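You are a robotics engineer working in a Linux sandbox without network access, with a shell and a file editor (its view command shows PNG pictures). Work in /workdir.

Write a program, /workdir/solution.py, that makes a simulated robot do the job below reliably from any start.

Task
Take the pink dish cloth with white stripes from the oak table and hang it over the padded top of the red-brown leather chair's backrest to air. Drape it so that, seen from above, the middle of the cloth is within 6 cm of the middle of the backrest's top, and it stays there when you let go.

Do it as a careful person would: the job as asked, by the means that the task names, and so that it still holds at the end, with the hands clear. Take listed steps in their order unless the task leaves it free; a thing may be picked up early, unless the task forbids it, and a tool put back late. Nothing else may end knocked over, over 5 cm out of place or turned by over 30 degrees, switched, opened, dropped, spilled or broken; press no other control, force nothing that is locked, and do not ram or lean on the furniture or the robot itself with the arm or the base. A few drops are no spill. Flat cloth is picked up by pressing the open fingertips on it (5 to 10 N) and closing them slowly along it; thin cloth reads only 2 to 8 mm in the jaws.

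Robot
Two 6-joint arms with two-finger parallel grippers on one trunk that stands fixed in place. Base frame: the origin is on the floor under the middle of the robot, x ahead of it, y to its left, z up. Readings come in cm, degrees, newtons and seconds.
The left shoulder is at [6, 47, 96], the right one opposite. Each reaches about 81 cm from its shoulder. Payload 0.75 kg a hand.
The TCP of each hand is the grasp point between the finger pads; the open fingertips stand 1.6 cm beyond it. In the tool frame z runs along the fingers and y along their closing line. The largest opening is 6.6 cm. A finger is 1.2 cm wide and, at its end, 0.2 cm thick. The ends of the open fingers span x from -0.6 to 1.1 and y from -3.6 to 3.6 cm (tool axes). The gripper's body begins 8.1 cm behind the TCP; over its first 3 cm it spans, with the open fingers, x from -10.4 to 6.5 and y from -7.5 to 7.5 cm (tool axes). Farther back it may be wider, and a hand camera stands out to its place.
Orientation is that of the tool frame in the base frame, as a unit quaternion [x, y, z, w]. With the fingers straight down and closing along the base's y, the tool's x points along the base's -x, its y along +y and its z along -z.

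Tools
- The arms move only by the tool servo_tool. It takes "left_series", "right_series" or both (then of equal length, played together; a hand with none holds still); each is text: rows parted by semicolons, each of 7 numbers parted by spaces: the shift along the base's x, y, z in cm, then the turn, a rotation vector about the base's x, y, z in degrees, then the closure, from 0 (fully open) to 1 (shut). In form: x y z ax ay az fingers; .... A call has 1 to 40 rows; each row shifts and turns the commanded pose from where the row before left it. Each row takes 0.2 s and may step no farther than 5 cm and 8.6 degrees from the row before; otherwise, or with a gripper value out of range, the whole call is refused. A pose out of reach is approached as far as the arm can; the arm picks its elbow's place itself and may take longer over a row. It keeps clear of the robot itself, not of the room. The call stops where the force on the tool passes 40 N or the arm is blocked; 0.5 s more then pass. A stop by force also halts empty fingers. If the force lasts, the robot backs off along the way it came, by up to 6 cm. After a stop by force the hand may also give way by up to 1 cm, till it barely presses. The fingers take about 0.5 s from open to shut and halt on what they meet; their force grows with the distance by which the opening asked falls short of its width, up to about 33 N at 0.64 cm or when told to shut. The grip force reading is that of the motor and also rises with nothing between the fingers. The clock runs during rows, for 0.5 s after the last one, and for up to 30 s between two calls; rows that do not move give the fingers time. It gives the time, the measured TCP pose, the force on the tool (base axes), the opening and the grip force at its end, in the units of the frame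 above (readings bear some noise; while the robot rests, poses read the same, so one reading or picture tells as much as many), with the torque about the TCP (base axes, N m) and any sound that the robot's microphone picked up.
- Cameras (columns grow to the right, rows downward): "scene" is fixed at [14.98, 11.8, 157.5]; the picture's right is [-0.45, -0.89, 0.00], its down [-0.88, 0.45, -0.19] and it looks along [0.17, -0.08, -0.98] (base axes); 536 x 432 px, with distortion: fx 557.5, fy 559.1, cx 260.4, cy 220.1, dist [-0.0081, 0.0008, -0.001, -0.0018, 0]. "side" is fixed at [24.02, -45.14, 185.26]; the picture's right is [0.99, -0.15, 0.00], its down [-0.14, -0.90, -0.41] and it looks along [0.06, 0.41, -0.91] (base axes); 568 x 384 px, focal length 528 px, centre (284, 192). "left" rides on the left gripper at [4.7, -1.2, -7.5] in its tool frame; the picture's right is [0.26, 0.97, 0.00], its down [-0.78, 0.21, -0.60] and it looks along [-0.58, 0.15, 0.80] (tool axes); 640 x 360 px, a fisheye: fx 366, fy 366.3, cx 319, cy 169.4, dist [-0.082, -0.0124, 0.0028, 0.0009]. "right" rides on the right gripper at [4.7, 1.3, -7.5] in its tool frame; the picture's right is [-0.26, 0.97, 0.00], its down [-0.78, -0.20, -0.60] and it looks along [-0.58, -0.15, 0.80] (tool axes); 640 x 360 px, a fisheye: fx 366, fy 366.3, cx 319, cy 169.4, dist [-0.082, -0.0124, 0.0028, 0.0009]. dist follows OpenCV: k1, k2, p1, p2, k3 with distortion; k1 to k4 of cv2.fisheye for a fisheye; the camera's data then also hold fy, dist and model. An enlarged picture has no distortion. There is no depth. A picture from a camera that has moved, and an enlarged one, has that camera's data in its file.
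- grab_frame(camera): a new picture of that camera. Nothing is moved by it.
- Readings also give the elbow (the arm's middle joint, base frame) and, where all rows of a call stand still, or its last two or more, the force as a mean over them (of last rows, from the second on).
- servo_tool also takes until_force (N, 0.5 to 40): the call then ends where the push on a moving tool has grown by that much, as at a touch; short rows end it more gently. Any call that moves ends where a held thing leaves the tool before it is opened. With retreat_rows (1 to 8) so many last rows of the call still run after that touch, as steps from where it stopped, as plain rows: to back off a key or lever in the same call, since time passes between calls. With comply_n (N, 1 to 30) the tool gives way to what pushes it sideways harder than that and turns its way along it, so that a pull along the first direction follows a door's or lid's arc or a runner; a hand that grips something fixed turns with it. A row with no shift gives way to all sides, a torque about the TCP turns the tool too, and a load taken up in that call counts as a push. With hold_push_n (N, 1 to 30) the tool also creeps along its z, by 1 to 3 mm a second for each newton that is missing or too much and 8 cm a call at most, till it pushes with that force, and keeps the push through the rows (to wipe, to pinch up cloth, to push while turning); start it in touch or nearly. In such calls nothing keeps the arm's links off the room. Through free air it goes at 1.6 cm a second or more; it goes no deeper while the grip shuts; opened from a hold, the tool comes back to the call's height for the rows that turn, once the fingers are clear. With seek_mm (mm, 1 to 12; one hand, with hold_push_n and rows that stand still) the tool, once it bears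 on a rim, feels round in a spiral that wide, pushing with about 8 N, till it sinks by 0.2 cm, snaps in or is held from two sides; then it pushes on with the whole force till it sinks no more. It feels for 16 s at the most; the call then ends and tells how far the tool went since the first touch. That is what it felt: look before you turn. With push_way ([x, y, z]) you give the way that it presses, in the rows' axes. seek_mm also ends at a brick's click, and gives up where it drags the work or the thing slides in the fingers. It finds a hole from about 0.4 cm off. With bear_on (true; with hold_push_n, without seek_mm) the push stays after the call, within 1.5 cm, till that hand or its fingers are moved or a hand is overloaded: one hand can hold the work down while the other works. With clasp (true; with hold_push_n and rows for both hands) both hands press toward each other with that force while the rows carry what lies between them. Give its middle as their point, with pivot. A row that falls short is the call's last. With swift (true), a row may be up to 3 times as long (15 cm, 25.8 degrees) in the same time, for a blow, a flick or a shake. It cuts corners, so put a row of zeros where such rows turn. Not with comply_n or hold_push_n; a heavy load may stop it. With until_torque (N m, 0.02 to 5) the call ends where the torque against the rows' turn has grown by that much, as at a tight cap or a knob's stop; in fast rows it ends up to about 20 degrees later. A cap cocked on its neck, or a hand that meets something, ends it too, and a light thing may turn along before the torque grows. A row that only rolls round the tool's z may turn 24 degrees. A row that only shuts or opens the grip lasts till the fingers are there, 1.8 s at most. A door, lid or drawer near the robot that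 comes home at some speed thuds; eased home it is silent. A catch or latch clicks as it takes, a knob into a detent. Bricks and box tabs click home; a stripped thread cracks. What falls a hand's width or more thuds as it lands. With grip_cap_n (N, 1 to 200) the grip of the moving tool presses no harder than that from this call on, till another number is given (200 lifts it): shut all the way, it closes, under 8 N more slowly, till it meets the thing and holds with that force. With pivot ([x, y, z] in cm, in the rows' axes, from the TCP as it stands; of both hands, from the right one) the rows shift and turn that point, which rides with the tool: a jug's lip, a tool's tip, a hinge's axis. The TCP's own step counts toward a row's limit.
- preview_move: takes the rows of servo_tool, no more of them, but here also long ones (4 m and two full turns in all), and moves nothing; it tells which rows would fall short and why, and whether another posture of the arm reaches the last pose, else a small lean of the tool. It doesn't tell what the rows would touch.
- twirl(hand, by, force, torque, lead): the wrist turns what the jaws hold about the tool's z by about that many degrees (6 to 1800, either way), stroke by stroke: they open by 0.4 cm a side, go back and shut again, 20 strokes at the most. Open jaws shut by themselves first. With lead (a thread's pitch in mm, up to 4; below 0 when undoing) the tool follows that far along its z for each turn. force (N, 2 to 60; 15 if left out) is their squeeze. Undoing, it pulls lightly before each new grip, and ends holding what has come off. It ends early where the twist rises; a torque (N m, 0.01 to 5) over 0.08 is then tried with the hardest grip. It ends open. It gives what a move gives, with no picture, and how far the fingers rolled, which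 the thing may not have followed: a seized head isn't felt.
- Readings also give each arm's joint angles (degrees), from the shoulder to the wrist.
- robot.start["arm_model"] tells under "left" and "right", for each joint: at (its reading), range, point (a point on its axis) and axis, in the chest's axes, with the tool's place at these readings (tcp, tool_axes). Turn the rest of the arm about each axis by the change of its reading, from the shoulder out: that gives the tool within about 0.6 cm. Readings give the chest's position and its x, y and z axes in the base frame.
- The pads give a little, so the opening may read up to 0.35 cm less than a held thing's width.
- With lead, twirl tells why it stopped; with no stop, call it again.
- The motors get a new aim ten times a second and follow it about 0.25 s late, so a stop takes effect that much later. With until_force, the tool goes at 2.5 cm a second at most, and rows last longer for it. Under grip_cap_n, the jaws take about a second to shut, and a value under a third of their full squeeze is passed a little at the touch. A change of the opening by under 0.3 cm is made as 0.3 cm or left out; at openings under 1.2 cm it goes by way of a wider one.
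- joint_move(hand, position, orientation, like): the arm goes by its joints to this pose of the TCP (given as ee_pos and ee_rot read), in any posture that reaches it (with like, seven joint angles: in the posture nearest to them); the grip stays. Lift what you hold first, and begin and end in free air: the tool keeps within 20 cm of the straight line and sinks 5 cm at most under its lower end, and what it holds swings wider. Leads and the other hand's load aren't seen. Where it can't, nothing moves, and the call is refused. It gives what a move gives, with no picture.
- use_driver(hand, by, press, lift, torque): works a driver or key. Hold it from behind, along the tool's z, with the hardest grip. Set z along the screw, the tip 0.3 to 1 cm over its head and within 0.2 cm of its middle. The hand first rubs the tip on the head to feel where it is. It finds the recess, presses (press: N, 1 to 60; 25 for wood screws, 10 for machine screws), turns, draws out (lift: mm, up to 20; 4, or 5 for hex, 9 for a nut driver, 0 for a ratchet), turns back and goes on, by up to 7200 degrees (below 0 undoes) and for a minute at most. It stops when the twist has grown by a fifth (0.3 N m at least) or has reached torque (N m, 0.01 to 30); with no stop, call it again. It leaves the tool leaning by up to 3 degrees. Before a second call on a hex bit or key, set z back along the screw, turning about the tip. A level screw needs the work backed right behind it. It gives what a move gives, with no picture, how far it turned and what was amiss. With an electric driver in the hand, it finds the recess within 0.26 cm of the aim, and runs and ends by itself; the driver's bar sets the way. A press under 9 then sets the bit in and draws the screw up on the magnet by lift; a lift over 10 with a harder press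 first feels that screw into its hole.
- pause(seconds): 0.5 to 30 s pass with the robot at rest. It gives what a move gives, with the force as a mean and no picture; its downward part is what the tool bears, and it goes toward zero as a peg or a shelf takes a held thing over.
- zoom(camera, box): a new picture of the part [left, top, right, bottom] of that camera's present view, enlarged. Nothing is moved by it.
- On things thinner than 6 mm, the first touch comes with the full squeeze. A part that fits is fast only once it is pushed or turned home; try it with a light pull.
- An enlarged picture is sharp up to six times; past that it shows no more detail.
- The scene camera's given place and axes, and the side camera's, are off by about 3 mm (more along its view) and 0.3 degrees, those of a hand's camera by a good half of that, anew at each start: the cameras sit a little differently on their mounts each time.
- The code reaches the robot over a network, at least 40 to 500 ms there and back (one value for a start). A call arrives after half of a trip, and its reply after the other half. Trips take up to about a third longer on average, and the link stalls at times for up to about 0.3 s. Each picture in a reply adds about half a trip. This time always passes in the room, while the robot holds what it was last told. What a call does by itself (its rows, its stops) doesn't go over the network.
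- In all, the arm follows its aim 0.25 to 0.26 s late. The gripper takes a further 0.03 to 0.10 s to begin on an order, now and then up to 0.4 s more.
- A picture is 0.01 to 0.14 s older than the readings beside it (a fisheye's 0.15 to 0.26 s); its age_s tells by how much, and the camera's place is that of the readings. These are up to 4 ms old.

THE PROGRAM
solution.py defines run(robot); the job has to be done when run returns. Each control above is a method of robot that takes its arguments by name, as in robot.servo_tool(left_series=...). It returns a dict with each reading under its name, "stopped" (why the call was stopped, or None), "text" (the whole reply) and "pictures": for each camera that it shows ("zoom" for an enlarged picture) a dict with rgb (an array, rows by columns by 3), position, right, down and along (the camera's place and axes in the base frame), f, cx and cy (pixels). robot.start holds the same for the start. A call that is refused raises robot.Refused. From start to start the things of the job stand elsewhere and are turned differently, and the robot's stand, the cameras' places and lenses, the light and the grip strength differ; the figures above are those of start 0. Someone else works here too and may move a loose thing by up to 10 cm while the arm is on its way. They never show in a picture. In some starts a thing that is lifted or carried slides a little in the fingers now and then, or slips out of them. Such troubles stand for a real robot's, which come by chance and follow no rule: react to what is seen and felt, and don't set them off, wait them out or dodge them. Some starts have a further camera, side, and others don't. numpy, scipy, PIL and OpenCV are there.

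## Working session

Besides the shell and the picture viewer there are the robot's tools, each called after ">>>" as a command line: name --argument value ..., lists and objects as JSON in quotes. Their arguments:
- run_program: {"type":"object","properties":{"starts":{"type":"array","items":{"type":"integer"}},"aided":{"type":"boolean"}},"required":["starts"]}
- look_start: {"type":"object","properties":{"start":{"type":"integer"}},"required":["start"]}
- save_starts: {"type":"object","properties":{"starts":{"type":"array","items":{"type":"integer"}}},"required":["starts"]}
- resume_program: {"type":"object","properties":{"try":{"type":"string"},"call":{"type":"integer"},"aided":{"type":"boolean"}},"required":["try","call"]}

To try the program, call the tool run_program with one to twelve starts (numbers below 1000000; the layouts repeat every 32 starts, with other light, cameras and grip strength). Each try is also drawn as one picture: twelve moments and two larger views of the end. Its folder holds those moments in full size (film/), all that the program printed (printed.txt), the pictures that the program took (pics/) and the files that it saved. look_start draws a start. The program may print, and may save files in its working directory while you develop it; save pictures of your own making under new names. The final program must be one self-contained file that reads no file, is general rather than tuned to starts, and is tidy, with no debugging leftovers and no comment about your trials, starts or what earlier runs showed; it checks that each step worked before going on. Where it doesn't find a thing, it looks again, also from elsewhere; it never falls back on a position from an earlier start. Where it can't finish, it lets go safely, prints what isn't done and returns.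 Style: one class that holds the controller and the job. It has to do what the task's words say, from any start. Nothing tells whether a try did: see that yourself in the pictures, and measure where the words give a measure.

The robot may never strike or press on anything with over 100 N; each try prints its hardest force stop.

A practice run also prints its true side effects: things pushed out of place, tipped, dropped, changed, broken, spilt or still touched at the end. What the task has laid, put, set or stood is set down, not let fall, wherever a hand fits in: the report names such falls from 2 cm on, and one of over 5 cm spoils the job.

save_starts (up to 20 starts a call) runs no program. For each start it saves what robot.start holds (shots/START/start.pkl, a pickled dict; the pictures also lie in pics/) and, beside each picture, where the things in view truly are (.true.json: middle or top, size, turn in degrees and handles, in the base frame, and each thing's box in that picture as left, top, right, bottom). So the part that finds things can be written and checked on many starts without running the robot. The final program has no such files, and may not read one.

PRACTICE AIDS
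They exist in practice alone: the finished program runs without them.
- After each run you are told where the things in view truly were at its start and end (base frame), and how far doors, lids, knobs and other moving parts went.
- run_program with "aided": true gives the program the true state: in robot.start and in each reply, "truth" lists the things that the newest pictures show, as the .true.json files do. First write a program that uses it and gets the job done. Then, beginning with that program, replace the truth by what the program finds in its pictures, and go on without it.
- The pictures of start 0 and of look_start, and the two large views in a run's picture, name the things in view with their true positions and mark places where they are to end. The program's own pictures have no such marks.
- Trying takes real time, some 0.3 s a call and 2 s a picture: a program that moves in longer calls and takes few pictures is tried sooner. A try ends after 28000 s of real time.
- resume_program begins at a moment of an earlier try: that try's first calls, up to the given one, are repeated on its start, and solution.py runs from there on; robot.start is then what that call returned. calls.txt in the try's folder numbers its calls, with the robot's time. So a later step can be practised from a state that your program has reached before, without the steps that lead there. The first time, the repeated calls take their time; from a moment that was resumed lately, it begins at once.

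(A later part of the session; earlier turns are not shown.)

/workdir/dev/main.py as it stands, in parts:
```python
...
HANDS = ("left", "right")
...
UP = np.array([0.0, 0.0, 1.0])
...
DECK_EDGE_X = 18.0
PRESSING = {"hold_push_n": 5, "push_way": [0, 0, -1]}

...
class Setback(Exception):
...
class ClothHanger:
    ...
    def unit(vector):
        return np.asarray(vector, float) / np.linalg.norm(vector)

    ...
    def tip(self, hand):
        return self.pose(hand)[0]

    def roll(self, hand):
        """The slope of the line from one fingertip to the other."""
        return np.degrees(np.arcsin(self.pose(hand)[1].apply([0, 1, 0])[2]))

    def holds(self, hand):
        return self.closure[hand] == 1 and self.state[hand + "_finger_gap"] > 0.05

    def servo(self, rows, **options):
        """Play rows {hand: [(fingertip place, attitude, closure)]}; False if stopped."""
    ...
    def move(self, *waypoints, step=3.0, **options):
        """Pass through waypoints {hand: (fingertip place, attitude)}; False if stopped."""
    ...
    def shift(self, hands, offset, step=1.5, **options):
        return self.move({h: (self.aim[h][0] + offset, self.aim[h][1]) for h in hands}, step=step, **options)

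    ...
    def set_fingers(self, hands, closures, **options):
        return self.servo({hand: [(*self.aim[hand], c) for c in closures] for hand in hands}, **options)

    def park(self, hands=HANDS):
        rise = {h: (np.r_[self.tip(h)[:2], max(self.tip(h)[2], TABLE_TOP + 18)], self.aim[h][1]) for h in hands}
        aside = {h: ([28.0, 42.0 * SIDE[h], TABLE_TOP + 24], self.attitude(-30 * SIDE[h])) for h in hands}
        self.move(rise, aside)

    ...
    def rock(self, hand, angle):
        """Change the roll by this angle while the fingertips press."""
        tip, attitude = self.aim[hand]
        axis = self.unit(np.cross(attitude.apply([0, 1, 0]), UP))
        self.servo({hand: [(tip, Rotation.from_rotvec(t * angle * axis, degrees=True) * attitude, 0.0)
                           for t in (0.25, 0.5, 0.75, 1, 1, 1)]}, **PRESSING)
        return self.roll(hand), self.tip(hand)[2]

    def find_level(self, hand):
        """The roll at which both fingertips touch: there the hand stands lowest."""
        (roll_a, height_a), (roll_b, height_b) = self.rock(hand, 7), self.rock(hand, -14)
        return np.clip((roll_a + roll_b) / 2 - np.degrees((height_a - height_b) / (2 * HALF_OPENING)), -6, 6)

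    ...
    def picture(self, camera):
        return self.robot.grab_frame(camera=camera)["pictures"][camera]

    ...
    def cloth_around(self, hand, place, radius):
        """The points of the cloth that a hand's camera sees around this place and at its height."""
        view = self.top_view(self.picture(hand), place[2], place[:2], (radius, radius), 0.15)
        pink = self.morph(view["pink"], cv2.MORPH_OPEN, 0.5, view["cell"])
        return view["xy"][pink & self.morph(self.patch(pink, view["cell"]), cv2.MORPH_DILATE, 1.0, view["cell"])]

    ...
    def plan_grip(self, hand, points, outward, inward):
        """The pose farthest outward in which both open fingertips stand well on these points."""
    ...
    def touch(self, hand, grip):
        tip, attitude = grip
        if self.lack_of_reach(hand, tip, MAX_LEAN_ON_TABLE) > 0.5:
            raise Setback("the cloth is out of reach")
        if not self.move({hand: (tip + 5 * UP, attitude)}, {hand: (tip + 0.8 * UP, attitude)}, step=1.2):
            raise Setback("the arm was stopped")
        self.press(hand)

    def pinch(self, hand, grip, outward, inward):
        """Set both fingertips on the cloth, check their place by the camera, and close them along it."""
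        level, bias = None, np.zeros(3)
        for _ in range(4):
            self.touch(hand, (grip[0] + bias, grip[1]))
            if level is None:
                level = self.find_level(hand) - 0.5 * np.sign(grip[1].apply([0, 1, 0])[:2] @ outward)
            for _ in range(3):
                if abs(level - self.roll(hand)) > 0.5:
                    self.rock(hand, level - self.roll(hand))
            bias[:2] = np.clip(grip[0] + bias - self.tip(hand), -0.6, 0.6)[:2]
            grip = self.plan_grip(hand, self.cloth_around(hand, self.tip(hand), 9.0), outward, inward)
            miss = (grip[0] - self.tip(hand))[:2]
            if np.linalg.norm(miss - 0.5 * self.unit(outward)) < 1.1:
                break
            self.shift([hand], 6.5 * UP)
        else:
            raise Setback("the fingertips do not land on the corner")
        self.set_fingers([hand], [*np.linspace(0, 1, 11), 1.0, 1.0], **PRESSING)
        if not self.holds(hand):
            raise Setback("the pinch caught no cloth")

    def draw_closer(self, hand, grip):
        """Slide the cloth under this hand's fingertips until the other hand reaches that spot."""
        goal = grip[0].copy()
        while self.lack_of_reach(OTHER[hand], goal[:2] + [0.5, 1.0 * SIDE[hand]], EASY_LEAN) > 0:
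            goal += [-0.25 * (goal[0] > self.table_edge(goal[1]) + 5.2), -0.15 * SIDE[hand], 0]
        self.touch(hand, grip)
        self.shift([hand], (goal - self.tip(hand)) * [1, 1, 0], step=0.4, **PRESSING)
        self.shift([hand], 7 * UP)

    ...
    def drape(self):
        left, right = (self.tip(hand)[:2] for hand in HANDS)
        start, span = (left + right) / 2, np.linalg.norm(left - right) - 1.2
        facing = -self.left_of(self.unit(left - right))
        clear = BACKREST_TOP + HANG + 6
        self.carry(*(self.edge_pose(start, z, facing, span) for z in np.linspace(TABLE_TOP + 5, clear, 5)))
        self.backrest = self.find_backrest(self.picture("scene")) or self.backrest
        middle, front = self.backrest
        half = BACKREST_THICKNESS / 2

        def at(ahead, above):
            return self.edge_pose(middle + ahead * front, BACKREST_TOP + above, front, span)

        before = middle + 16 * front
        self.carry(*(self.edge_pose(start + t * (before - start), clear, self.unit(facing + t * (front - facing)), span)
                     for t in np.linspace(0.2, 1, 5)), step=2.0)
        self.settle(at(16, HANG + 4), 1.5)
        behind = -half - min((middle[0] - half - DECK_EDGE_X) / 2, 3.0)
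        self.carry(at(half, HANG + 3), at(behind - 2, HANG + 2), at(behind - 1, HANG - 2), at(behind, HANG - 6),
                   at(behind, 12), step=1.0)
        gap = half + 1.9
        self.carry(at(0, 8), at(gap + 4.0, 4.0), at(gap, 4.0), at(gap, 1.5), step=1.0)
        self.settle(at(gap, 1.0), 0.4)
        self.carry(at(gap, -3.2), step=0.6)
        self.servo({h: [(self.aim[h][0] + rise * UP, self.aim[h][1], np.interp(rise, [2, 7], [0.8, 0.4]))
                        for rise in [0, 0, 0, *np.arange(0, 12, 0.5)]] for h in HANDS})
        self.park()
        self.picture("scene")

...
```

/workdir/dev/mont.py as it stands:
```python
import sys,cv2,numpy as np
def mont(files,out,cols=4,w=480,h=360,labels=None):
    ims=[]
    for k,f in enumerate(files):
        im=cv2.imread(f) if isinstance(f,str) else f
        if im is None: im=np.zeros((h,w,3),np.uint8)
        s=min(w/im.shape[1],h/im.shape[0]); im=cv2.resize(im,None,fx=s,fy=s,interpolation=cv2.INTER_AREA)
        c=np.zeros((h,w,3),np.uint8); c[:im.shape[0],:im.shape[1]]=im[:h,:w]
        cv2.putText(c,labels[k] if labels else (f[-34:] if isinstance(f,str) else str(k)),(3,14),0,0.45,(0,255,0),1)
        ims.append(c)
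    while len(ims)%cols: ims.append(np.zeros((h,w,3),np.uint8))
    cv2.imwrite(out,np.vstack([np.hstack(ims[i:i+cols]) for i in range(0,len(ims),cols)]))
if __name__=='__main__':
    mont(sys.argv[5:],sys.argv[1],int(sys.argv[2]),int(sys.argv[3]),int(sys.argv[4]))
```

>>> run_program --starts '[2,8,12]' --aided true

```text
start 2: the program ran to its end; ended at 249 s after 117 calls; force stops 0; side effects: none; picture: runs/012_start2/film.png
truly, at the start (base frame, cm): dish cloth middle [61.9, 31.9, 76.1], its own corners [[77.8, 47.4, 76.1], [47.5, 47.7, 76.1], [46.7, 17.3, 76.1], [76.9, 17.0, 76.1]], 100% lying open; leather chair middle [46.8, 5.0, 38.2], turned 90.0 degrees; paper sheet middle [49.3, -4.1, 76.0], its own corners [[41.0, -19.3, 76.0], [59.0, -18.5, 76.0], [57.7, 11.1, 76.0], [39.7, 10.3, 76.0]], 100% lying open; glue pack middle [61.4, -19.0, 81.7], turned -65.0 degrees; plastic tub middle [62.9, -24.0, 79.8], turned -90.0 degrees; masking tape roll middle [63.7, -25.8, 79.4], turned -90.0 degrees
truly, at the end (base frame, cm): dish cloth middle [53.8, 24.1, 76.2], its own corners [[69.0, 39.3, 76.1], [43.1, 40.4, 76.1], [39.1, 11.0, 74.9], [67.6, 8.9, 76.1]], 93% lying open; leather chair middle [46.8, 5.0, 38.2], turned 90.0 degrees; paper sheet middle [49.2, -4.2, 76.0], its own corners [[41.0, -19.4, 76.0], [59.0, -18.5, 76.0], [57.5, 11.1, 76.0], [39.5, 10.2, 76.0]], 100% lying open; glue pack middle [61.4, -19.0, 81.7], turned -65.0 degrees; plastic tub middle [62.9, -24.0, 79.8], turned -90.0 degrees; masking tape roll middle [63.7, -25.8, 79.4], turned -90.0 degrees
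X r level -1.4
X r level -1.6
X r F5 roll -4.1>-4.6 z 76.24>76.01 t3.5 gap 0.00 near 2.9 far 0.2 | back near 0.3 far 0.2
X r F5 roll 4.0>5.2 z 76.34>76.13 t3.4 gap 0.00 near -1.4 far -4.1 | back near -0.9 far -4.0
X r F5 roll -1.7>-2.5 z 76.06>76.03 t8.9 gap 0.47 near 2.3 far 0.1 | back near 1.3 far 0.1
X r F5 roll 2.1>2.9 z 76.22>76.12 t8.7 gap 0.00 near -1.6 far 0.0 | back near -1.0 far 0.0
X r F10 roll -3.2>-4.5 z 76.17>76.04 t5.0 gap 0.21 near 2.9 far 0.2 | back near 1.5 far 0.2
X r F10 roll 2.4>2.9 z 76.24>76.20 t2.3 gap 4.63 near 0.1 far 0.0 | back near 1.1 far 0.0
X r F5 roll -0.1>0.4 z 76.03>76.06 t9.7 gap 0.57 near 2.4 far -0.3 | back near 1.8 far -0.1
X l level 0.1
X l level 0.3
X l F5 roll -4.0>-4.5 z 76.40>76.09 t3.2 gap 0.00 near -3.2 far -2.9 | back near 0.0 far -2.7
X l F5 roll 3.7>4.1 z 76.30>76.13 t4.0 gap 0.00 near 3.8 far 0.0 | back near 0.4 far 0.0
X l F5 roll -2.1>-2.3 z 76.28>76.10 t4.1 gap 0.00 near -3.5 far -0.3 | back near -0.3 far -0.3
X l F5 roll 1.8>2.1 z 76.17>76.13 t9.6 gap 0.47 near 3.3 far 0.1 | back near 0.4 far 0.1
X l F10 roll -2.7>-3.0 z 76.28>76.10 t5.0 gap 0.26 near 2.0 far 0.1 | back near 0.8 far 0.1
X l F10 roll 2.8>2.7 z 76.20>76.11 t8.5 gap 0.57 near 3.0 far 0.0 | back near 0.3 far 0.0
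X l F5 roll -0.3>0.7 z 76.16>76.10 t9.3 gap 0.78 near 2.6 far 0.1 | back near -0.7 far 0.1

start 8: the program ran to its end; ended at 235 s after 114 calls; force stops 0; side effects: none; picture: runs/012_start8/film.png
truly, at the start (base frame, cm): dish cloth middle [56.9, 21.9, 76.1], its own corners [[72.8, 37.4, 76.1], [42.5, 37.7, 76.1], [41.7, 7.3, 76.1], [71.9, 7.1, 76.1]], 100% lying open; leather chair middle [41.7, -5.0, 38.2], turned 90.0 degrees; glue pack middle [56.4, -29.0, 81.7], turned -65.0 degrees; paper sheet middle [44.3, -14.1, 76.0], its own corners [[36.0, -29.3, 76.0], [54.0, -28.5, 76.0], [52.7, 1.1, 76.0], [34.7, 0.4, 76.0]], 100% lying open; plastic tub middle [57.9, -34.0, 79.8], turned -90.0 degrees; masking tape roll middle [58.7, -35.8, 79.4], turned -90.0 degrees; small speaker middle [72.0, -40.8, 81.5], turned -90.0 degrees; silver tinsel bag middle [79.4, -31.4, 81.7]; cleaner bottle middle [81.1, -20.1, 84.0], turned -80.0 degrees
truly, at the end (base frame, cm): dish cloth middle [51.8, 21.0, 76.4], its own corners [[69.0, 34.1, 76.1], [44.1, 37.7, 76.4], [35.4, 9.5, 75.9], [63.1, 4.3, 76.1]], 89% lying open; leather chair middle [41.7, -5.0, 38.2], turned 90.0 degrees; paper sheet middle [44.3, -14.1, 76.0], its own corners [[36.0, -29.3, 76.0], [54.0, -28.5, 76.0], [52.7, 1.1, 76.0], [34.7, 0.4, 76.0]], 100% lying open; rear wheels middle [85.9, 3.0, 77.7], turned to -0.0 degrees (shut 0.0, open 360.0); glue pack middle [56.4, -29.0, 81.7], turned -65.0 degrees; yellow toy truck tipper bed middle [86.2, 0.9, 80.6], turned to -0.0 degrees (shut 0.0, open 55.0); toy truck middle [86.5, -1.0, 80.4], turned -82.0 degrees; front wheels middle [87.1, -5.5, 77.7], turned to -0.0 degrees (shut 0.0, open 360.0)
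truly, parts that move: rear wheels turns from 0 (shut) to 360 (open) degrees: -0 at the start, -0 to -0 on the way, -0 at the end; yellow toy truck tipper bed turns from 0 (shut) to 55 (open) degrees: -0 at the start, -0 to -0 on the way, -0 at the end; front wheels turns from 0 (shut) to 360 (open) degrees: -0 at the start, -0 to -0 on the way, -0 at the end
X r level 0.4
X r level 0.0
X r F5 roll -4.4>-5.0 z 76.99>76.69 t8.4 gap 0.74 near 1.3 far -0.5 | back near -0.2 far -0.5
X r F5 roll 4.1>5.2 z 76.89>76.78 t5.5 gap 0.29 near 3.3 far -4.2 | back near 1.5 far -3.4
X r F5 roll -1.7>-3.1 z 76.87>76.70 t5.1 gap 0.26 near -0.8 far -0.9 | back near -0.1 far -0.4
X r F5 roll 1.9>2.2 z 76.76>76.74 t4.8 gap 0.29 near -0.4 far -3.7 | back near -1.9 far -0.9
X r F10 roll -3.1>-4.2 z 76.96>76.69 t4.5 gap 0.29 near 0.3 far -1.1 | back near -1.1 far -0.9
X r F10 roll 3.0>3.4 z 76.83>76.81 t3.2 gap 3.31 near 1.3 far -2.0 | back near 0.6 far -2.2
X r F5 roll -0.3>-1.3 z 76.84>76.72 t4.9 gap 0.26 near 0.6 far -1.6 | back near -0.2 far -1.3
X l level -0.3
X l level 0.3
X l F5 roll -4.0>-2.9 z 76.22>75.98 t5.2 gap 0.00 near 0.1 far 0.0 | back near 0.1 far 0.0
X l F5 roll 3.7>3.5 z 76.27>76.06 t3.4 gap 0.00 near 3.9 far 0.1 | back near 1.0 far 0.1
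X l F5 roll -2.3>-2.1 z 76.09>76.02 t3.8 gap 0.14 near 2.4 far 0.1 | back near 0.1 far 0.0
X l F5 roll 2.3>2.2 z 76.22>76.10 t4.8 gap 0.22 near 4.1 far 0.2 | back near 1.0 far 0.2
X l F10 roll -2.8>-2.9 z 76.19>76.06 t8.6 gap 0.70 near 3.1 far -1.8 | back near 1.4 far -1.3
X l F10 roll 2.6>3.2 z 76.21>76.10 t9.8 gap 0.77 near 3.1 far -0.2 | back near 0.3 far 0.0
X l F5 roll -0.4>-0.8 z 76.10>76.09 t9.4 gap 0.55 near 2.4 far -1.6 | back near -0.6 far -1.0

start 12: the program ran to its end; ended at 242 s after 111 calls; force stops 0; side effects: none; picture: runs/012_start12/film.png
truly, at the start (base frame, cm): dish cloth middle [56.9, 21.9, 76.1], its own corners [[72.8, 37.4, 76.1], [42.5, 37.7, 76.1], [41.7, 7.3, 76.1], [71.9, 7.1, 76.1]], 100% lying open; leather chair middle [41.7, -5.0, 38.2], turned 90.0 degrees; yellow toy truck tipper bed middle [61.4, 0.9, 80.6], turned to -0.0 degrees (shut 0.0, open 55.0); rear wheels middle [61.1, 3.0, 77.7], turned to -0.0 degrees (shut 0.0, open 360.0); paper sheet middle [44.3, -14.1, 76.0], its own corners [[36.0, -29.3, 76.0], [54.0, -28.5, 76.0], [52.7, 1.1, 76.0], [34.7, 0.4, 76.0]], 100% lying open; toy truck middle [61.7, -1.0, 80.4], turned -82.0 degrees; glue pack middle [56.4, -29.0, 81.7], turned -65.0 degrees; front wheels middle [62.3, -5.5, 77.7], turned to -0.0 degrees (shut 0.0, open 360.0); plastic tub middle [57.9, -34.0, 79.8], turned -90.0 degrees; masking tape roll middle [58.7, -35.8, 79.4], turned -90.0 degrees
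truly, at the end (base frame, cm): dish cloth middle [54.4, 21.6, 76.3], its own corners [[68.9, 37.4, 76.1], [44.7, 37.4, 76.2], [39.9, 7.9, 76.1], [68.6, 7.0, 76.1]], 90% lying open; leather chair middle [41.7, -5.0, 38.2], turned 90.0 degrees; rear wheels middle [61.1, 3.0, 77.7], turned to -0.0 degrees (shut 0.0, open 360.0); yellow toy truck tipper bed middle [61.4, 0.9, 80.6], turned to -0.0 degrees (shut 0.0, open 55.0); toy truck middle [61.7, -1.0, 80.4], turned -82.0 degrees; front wheels middle [62.3, -5.5, 77.7], turned to -0.0 degrees (shut 0.0, open 360.0); paper sheet middle [44.3, -14.1, 76.0], its own corners [[36.0, -29.3, 76.0], [54.0, -28.5, 76.0], [52.7, 1.1, 76.0], [34.7, 0.4, 76.0]], 100% lying open; glue pack middle [56.4, -29.0, 81.7], turned -65.0 degrees
truly, parts that move: yellow toy truck tipper bed turns from 0 (shut) to 55 (open) degrees: -0 at the start, -0 to -0 on the way, -0 at the end; rear wheels turns from 0 (shut) to 360 (open) degrees: -0 at the start, -0 to -0 on the way, -0 at the end; front wheels turns from 0 (shut) to 360 (open) degrees: -0 at the start, -0 to -0 on the way, -0 at the end
X r level 1.7
X r level 1.4
X r F5 roll -3.9>-4.9 z 76.57>76.24 t3.4 gap 0.00 near 2.9 far 0.0 | back near 0.6 far 0.0
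X r F5 roll 3.8>4.5 z 76.35>76.28 t4.3 gap 0.13 near -1.9 far -3.6 | back near -0.8 far -3.4
X r F5 roll -1.8>-2.8 z 76.47>76.23 t3.8 gap 0.00 near 3.3 far 0.0 | back near 1.0 far 0.0
X r F5 roll 1.8>2.0 z 76.27>76.25 t5.6 gap 0.21 near 2.2 far 0.0 | back near 0.5 far 0.1
X r F10 roll -2.9>-4.4 z 76.49>76.23 t5.0 gap 0.21 near 1.9 far 0.1 | back near -0.5 far 0.2
X r F10 roll 2.8>3.7 z 76.30>76.32 t4.7 gap 0.60 near 2.5 far -0.6 | back near 1.8 far -0.5
X r F5 roll 0.0>-1.3 z 76.34>76.26 t5.4 gap 0.21 near 3.3 far 0.0 | back near 0.1 far 0.0
X l level 0.8
X l level 0.7
X l F5 roll -3.8>-4.2 z 76.39>76.04 t3.4 gap 0.00 near -3.3 far -3.2 | back near 0.2 far -3.1
X l F5 roll 3.9>4.2 z 76.25>76.13 t4.5 gap 0.00 near 3.7 far 0.0 | back near 0.4 far 0.0
X l F5 roll -2.0>-2.3 z 76.32>76.09 t4.1 gap 0.00 near -3.6 far 0.0 | back near 0.0 far 0.0
X l F5 roll 1.9>2.6 z 76.10>76.12 t8.8 gap 0.21 near 3.4 far -0.1 | back near 0.6 far -0.1
X l F10 roll -3.1>-3.3 z 76.34>76.11 t8.7 gap 0.70 near 1.3 far 0.0 | back near 0.9 far 0.0
X l F10 roll 2.8>3.4 z 76.18>76.15 t5.1 gap 0.21 near 2.3 far 0.0 | back near 0.8 far 0.0
X l F5 roll -0.3>-0.6 z 76.19>76.10 t6.2 gap 0.21 near 0.5 far 0.0 | back near 0.1 far 0.1
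```

```bash
cd /workdir; grep -h STOP runs/012_*/log.txt runs/011_*/log.txt | cut -c1-300; for s in 3 8; do grep -A40 ">> drape" runs/011_start$s/log.txt | grep -E "pic|n8|n27" | cut -c1-260 | sed 's/\[-\?[0-9.]*, -\?[0-9.]*, -\?[0-9.]*\] r/r/g'; done; ls runs/011_start19/film; python3 dev/mont.py dev/m.png 3 560 315 runs/011_start19/pics/0{69,71}_left.png runs/011_start19/pics/058_scene.png runs/011_start8/pics/0{54,56}_left.png  runs/011_start8/pics/044_scene.png runs/011_start3/pics/0{71,73}_left.png runs/011_start3/pics/060_scene.png
```

```text
     t106 n13 r aim[47.4 10.4 76.3] tip[47.4 10.4 76.3] [71.0, -40.0, 5.0] r3.7 z76.32 F[12. 14. -1.] g0.60 PUSH STOP stopped in row 10 (right hand): the held thing left the tool; the commanded pose is now the measured one
     pic scene [45.2, 26.6, 96.5] [[43.0, 42.6, 85.2], [40.8, 36.6, 103.0], [45.3, 10.5, 101.5], [44.7, 15.7, 80.2]]
     pic left [34.0, 4.6, 76.5] [[26.0, 20.6, 70.8], [37.5, 16.7, 75.9], [38.9, -9.9, 80.4], [25.9, -9.7, 71.1]]
     pic left [33.9, 4.6, 76.2] [[26.0, 20.6, 70.8], [37.4, 16.4, 75.5], [38.9, -9.9, 79.6], [25.7, -9.7, 71.1]]
     t113 n8 l aim[38.7 15.9 73.3] tip[38.9 15.9 73.7] r-0.2 z73.66 F[1. 2. 8.] g0.22 r aim[38.9 -6.  73.3] tip[38.8 -6.1 73.5] r-0.9 z73.50 F[-4. -5.  5.] g0.20  
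     pic left [33.8, 4.8, 75.1] [[25.4, 21.1, 71.9], [37.2, 16.2, 74.2], [39.4, -9.7, 75.6], [25.6, -9.1, 71.2]]
     t119 n27 l aim[38.7 15.9 84.8] tip[38.  16.3 82.9] r-3.0 z82.91 F[-1.  1. -8.] g4.03 r aim[38.9 -6.  84.8] tip[38.4 -6.5 82.5] r0.8 z82.48 F[  0.   0. -10.] g4.03  
     pic scene [32.1, 4.7, 73.3] [[26.4, 19.9, 67.0], [38.0, 18.7, 67.9], [38.5, -9.2, 65.9], [26.1, -10.1, 68.1]]
     pic scene [48.1, 25.3, 96.1] [[41.7, 35.6, 87.1], [46.9, 34.0, 103.2], [43.5, 9.2, 100.2], [49.3, 18.5, 77.6]]
     t96 n27 l aim[33.2  4.6 78. ] tip[33.2  4.5 78.5] r-1.5 z78.51 F[ 4. -4.  5.] g0.19 r aim[ 33.4 -16.7  78. ] tip[ 33.5 -16.6  78.7] r1.1 z78.69 F[2. 2. 6.] g0.62  
     pic left [28.6, -5.7, 76.2] [[20.4, 12.7, 73.6], [32.5, 5.3, 75.8], [34.3, -21.7, 76.3], [20.7, -17.0, 67.6]]
     pic left [28.5, -5.7, 75.8] [[20.3, 12.7, 73.7], [32.4, 5.4, 75.4], [33.9, -21.9, 75.4], [20.7, -17.0, 67.6]]
     t99 n8 l aim[33.2  4.6 73.3] tip[33.2  4.7 73.4] r-1.4 z73.44 F[ 1. -0.  7.] g0.19 r aim[ 33.4 -16.7  73.3] tip[ 33.8 -16.7  73.6] r0.4 z73.61 F[ 1. -2.  8.] g0.19  
     pic left [28.8, -6.0, 74.7] [[20.2, 12.1, 74.4], [32.2, 5.2, 74.3], [33.4, -22.3, 73.3], [20.8, -17.8, 69.3]]
     t106 n27 l aim[33.2  4.6 84.8] tip[32.6  5.2 82.4] r-3.0 z82.37 F[-3.  3. -9.] g4.03 r aim[ 33.4 -16.7  84.8] tip[ 32.9 -17.1  83.1] r2.5 z83.12 F[  0.  -1. -10.] g4.01  
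     pic scene [27.0, -5.9, 73.3] [[21.1, 12.3, 70.2], [31.8, 6.2, 65.0], [33.1, -23.0, 69.1], [20.7, -17.5, 65.2]]
00_0s.png
01_9s.png
02_22s.png
03_36s.png
04_50s.png
05_62s.png
06_67s.png
07_84s.png
08_90s.png
09_105s.png
10_123s.png
11_126s.png
```

View /workdir/dev/m.png

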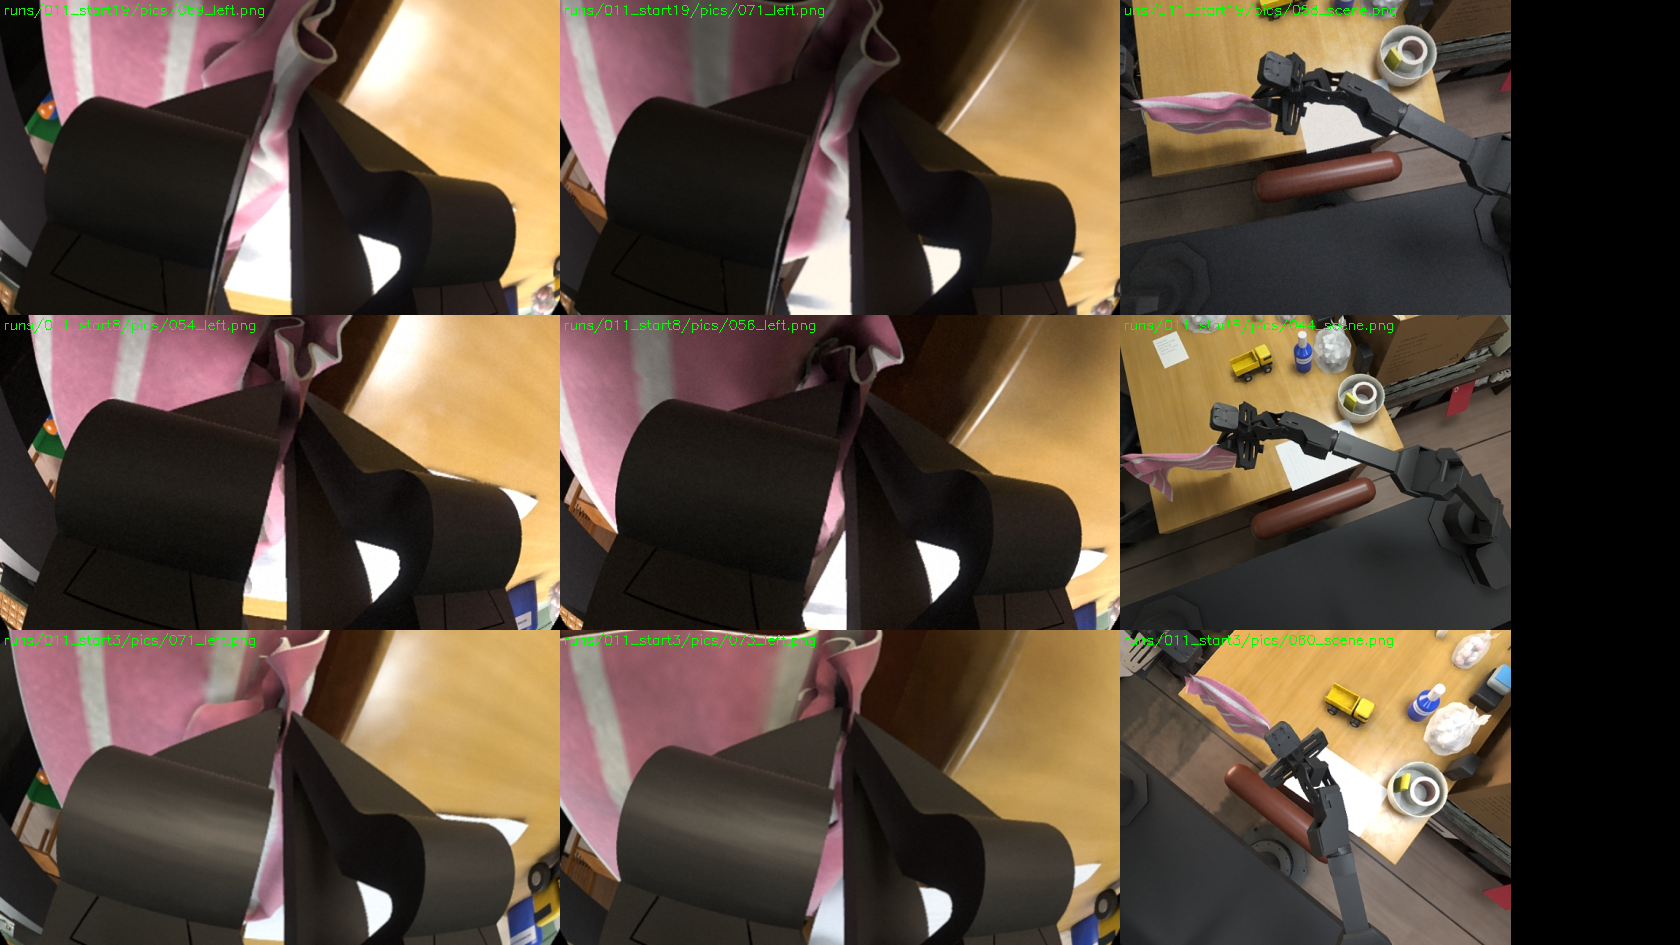

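```bash
cd /workdir; tail -14 runs/011_start19/calls.txt; cd dev; cat > e9.py <<'EOF'

def tru(self,tag):
    r=self.robot.grab_frame(camera='side'); self.picture('left')
    t=[x for x in r['truth'] if x['name']=='dish cloth'][0]
    print('X',tag,self.tip('left'),self.tip('right'),'g%.1f'%self.state['left_finger_gap'],np.array(t['own_corners'])[:,[0,2]].tolist())
def exp(self):
    global EXTRA
    EXTRA=False
    self.closure={h:1.0 for h in HANDS}
    tru(self,'start')
    self.set_fingers(HANDS,[0.8]*5); tru(self,'open')
    self.shift(HANDS,np.array([0.8,0,0])); tru(self,'fwd')
    for k in range(4):
        self.shift(HANDS,np.array([0.3,0,2.2]),step=0.5); tru(self,'up')
    self.park(); tru(self,'end')
ClothHanger.run=exp
EOF
cat main.py dbg.py e9.py > ../solution.py
```

```text
45 90.1 s grab_frame
46 93.8 s servo_tool
47 95.0 s servo_tool
48 96.0 s servo_tool
49 104.6 s servo_tool
50 105.8 s servo_tool
51 112.0 s servo_tool
52 113.1 s servo_tool
53 113.2 s grab_frame
54 115.4 s servo_tool
55 115.5 s grab_frame
56 122.6 s servo_tool
57 126.1 s servo_tool
58 126.2 s grab_frame
```

>>> resume_program --try "011_start19" --call 70 --aided true

```text
refused: call: 1 to 58 in that try
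```

>>> resume_program --try "011_start19" --call 55 --aided true

```text
start 19: the program ran to its end; ended at 131 s after 23 calls; force stops 0; side effects: none; picture: runs/013_start19/film.png
truly, at the start (base frame, cm): dish cloth middle [56.9, 26.9, 76.1], its own corners [[72.8, 42.4, 76.1], [42.5, 42.7, 76.1], [41.7, 12.3, 76.1], [71.9, 12.0, 76.1]], 100% lying open; leather chair middle [41.7, 0.0, 38.2], turned 90.0 degrees; paper sheet middle [44.3, -9.1, 76.0], its own corners [[36.0, -24.3, 76.0], [54.0, -23.5, 76.0], [52.7, 6.1, 76.0], [34.7, 5.3, 76.0]], 100% lying open; glue pack middle [56.4, -24.0, 81.7], turned -65.0 degrees; plastic tub middle [57.9, -29.0, 79.8], turned -90.0 degrees; masking tape roll middle [58.7, -30.8, 79.4], turned -90.0 degrees; small speaker middle [72.0, -35.8, 81.5], turned -90.0 degrees
truly, at the end (base frame, cm): dish cloth middle [27.9, -0.6, 72.9], its own corners [[21.3, 15.4, 69.9], [32.8, 14.5, 63.9], [33.9, -15.2, 63.9], [21.3, -15.0, 69.9]], 42% lying open; leather chair middle [41.8, 0.0, 38.2], turned 90.0 degrees; glue pack middle [56.4, -24.0, 81.7], turned -65.0 degrees; masking tape roll middle [58.7, -30.8, 79.4], turned -90.0 degrees; plastic tub middle [57.9, -29.0, 79.8], turned -90.0 degrees; paper sheet middle [44.4, -9.1, 76.1], its own corners [[36.0, -24.3, 76.0], [54.0, -23.5, 76.0], [52.7, 6.1, 76.6], [34.8, 5.4, 76.1]], 100% lying open
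truly, parts that move: rear wheels turns from 0 (shut) to 360 (open) degrees: -0 at the start, -0 to -0 on the way, -0 at the end; yellow toy truck tipper bed turns from 0 (shut) to 55 (open) degrees: -0 at the start, -0 to -0 on the way, -0 at the end; front wheels turns from 0 (shut) to 360 (open) degrees: -0 at the start, -0 to -0 on the way, -0 at the end
X start [33.3 10.8 73.7] [ 33.5 -11.5  73.5] g0.7 [[21.2, 69.6], [32.4, 75.3], [30.9, 78.2], [21.6, 69.9]]
X open [33.7 11.  73.6] [ 33.7 -11.6  73.6] g1.3 [[21.2, 69.6], [32.4, 75.3], [30.9, 78.2], [21.5, 69.9]]
X fwd [33.8 11.  73.3] [ 33.8 -11.5  73.4] g1.3 [[21.3, 69.7], [32.5, 75.1], [31.1, 78.1], [21.5, 70.0]]
X up [33.5 11.6 73.8] [ 33.7 -12.1  73.6] g1.3 [[21.2, 69.7], [32.1, 75.4], [30.7, 78.1], [21.3, 70.0]]
X up [33.7 11.7 75.8] [ 33.7 -12.2  75.5] g1.4 [[21.4, 69.9], [33.5, 64.0], [35.5, 64.3], [21.4, 69.9]]
X up [34.1 11.6 77.9] [ 34.  -12.1  77.6] g1.4 [[21.3, 69.9], [32.8, 63.9], [33.9, 63.9], [21.3, 69.9]]
X up [34.4 11.5 80.1] [ 34.5 -12.1  79.8] g1.4 [[21.3, 69.9], [32.8, 63.9], [33.9, 63.9], [21.3, 69.9]]
X end [28.1 41.7 99.5] [ 28.  -41.7  99.3] g1.4 [[21.3, 69.9], [32.8, 63.9], [33.9, 63.9], [21.3, 69.9]]
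```

```bash
cd /workdir; R=$(ls -d runs/* | tail -1); python3 dev/mont.py dev/m.png 4 440 250 $(ls $R/pics/*left.png | tail -8) $(ls $R/pics/*side.png | tail -8 | sed -n '1p;2p;5p;8p')
```

```text
(no output)
```

View /workdir/dev/m.png

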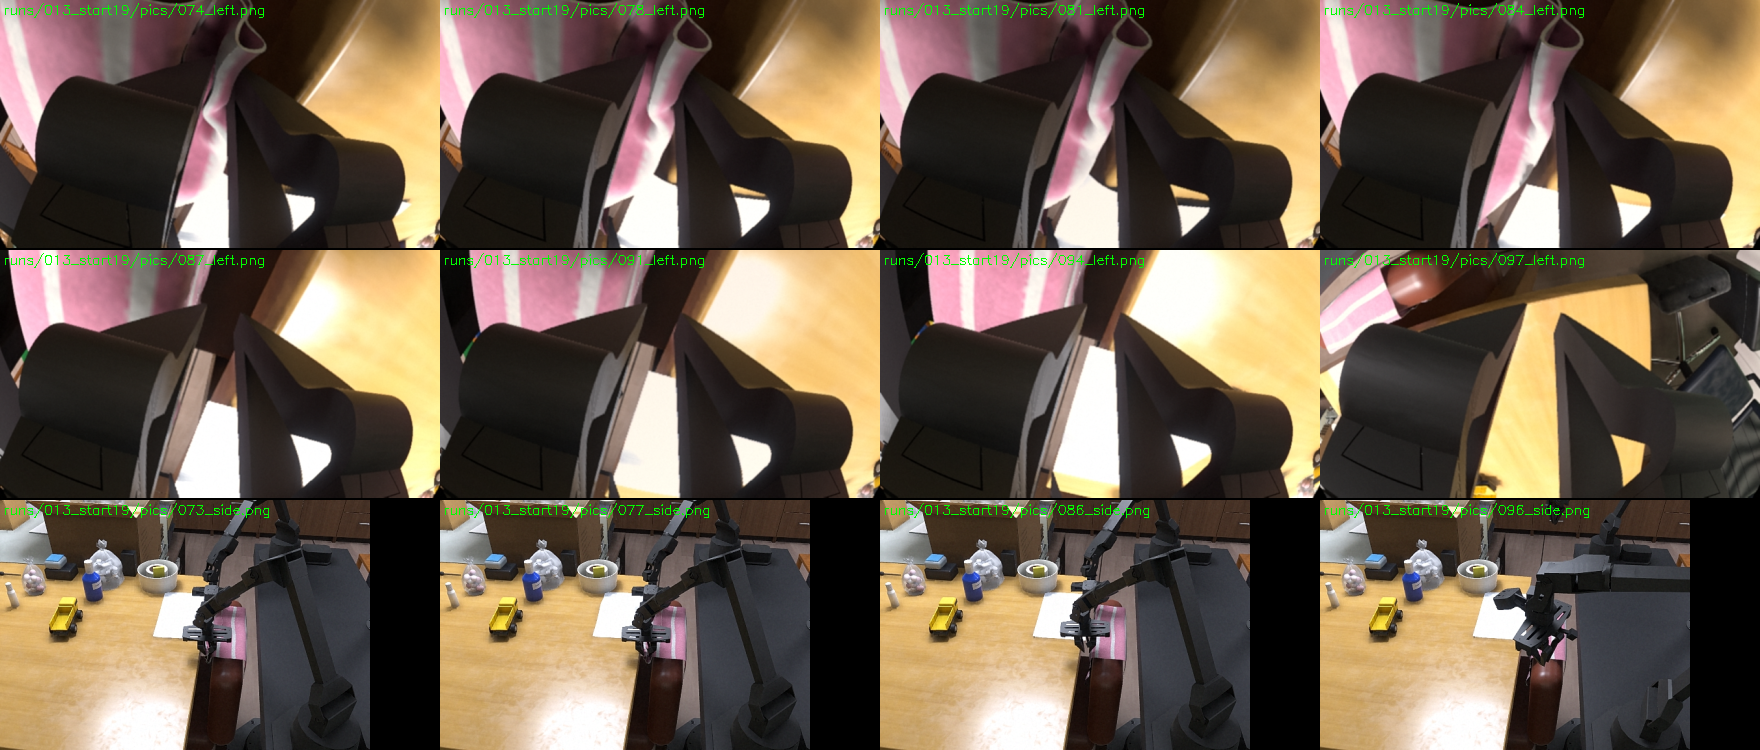

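```bash
cd /workdir/dev && python3 - <<'EOF'
s=open('main.py').read()
s=s.replace('"hold_push_n": 5','"hold_push_n": 7')
s=s.replace('self.state[hand + "_finger_gap"] > 0.05','0.05 < self.state[hand + "_finger_gap"] < 2.5')
a=s.index('    def pinch(self'); b=s.index('    def draw_closer')
s=s[:a]+'''    def pinch(self, hand, grip, outward, inward):
        """Set both fingertips on the cloth, check their place by the camera, and close them along it."""
        level, lag = None, np.zeros(3)
        for _ in range(4):
            self.touch(hand, (grip[0] + lag, grip[1]))
            level = self.find_level(hand) if level is None else level
            self.roll_to(hand, level)
            lag[:2] = np.clip(grip[0] + lag - self.tip(hand), -0.6, 0.6)[:2]
            grip = self.plan_grip(hand, self.cloth_around(hand, self.tip(hand), 9.0), outward, inward)
            miss = (grip[0] - self.tip(hand))[:2]
            if np.linalg.norm(miss - 0.2 * self.unit(outward)) < 0.9:
                break
            self.shift([hand], 6.5 * UP)
        else:
            raise Setback("the fingertips do not land on the corner")
        for offset in (0, 2, -2):
            self.roll_to(hand, level + offset)
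            self.set_fingers([hand], [*np.linspace(0, 1, 11), 1.0], **PRESSING)
            self.set_fingers([hand], [1.0, 1.0])
            if self.holds(hand):
                return
            self.set_fingers([hand], [*np.linspace(1, 0, 8), 0.0], **PRESSING)
        raise Setback("the pinch caught no cloth")

'''+s[b:]
s=s.replace('''    def find_level(self''','''    def roll_to(self, hand, roll):
        for _ in range(3):
            if abs(roll - self.roll(hand)) > 0.7:
                self.rock(hand, roll - self.roll(hand))

    def find_level(self''')
s=s.replace("self.table_edge(goal[1]) + 5.2","self.table_edge(goal[1]) + 5.8")
s=s.replace("at(gap + 4.0, 4.0)","at(gap + 2.3, 4.0)")
s=s.replace('''        self.servo({h: [(self.aim[h][0] + rise * UP, self.aim[h][1], np.interp(rise, [2, 7], [0.8, 0.4]))
                        for rise in [0, 0, 0, *np.arange(0, 12, 0.5)]] for h in HANDS})
''','''        self.set_fingers(HANDS, [0.8] * 3)
        self.move(at(gap + 0.7, -2.5), at(gap + 1.4, 1.5), at(gap + 2.5, 9), step=0.5)
''')
open('main.py','w').write(s)
EOF
cat > summ2.py <<'EOF'
import sys,glob,re
for d in sorted(glob.glob('/workdir/runs/%s_*'%sys.argv[1]),key=lambda d:int(d.split('start')[1])):
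    L=open(d+'/log.txt').read().split('\n'); o=[]
    for i,l in enumerate(L):
        if l.startswith('>>'): o.append(l.split()[1][:6]+(l.split()[2][2] if l.split()[1] in('pinch','draw_closer') else ''))
        elif 'find_level' in l: o.append('L'+l.split()[-1])
        elif 'STOP' in l: o.append('STOP('+l.split('STOP')[1][:70]+')')
        elif 'sound' in l or 'heard' in l: o.append('SOUND('+l[-60:]+')')
        elif ' n12 ' in l and 'PUSH' in l: o.append('g'+re.findall(r' g([\d.]+)',l)[0]+'/'+(re.findall(r' g([\d.]+)',L[i+1]) or '?')[0])
        elif l.strip().startswith('pic'): o.append('.'+l.split()[1][0])
        elif l and l[0] not in ' >': o.append('['+l[:70]+']')
        elif len(re.findall(r' g([\d.]+)',l))==2 and max(map(float,re.findall(r' g([\d.]+)',l)))<1.1:
            g='(%s %s)'%tuple('%.1f'%float(x) for x in re.findall(r' g([\d.]+)',l))
            if g not in o[-4:]: o.append(g)
    print(d.split('start')[1],' '.join(o))
EOF
cat main.py dbg.py > ../solution.py
```

```text
(no output)
```

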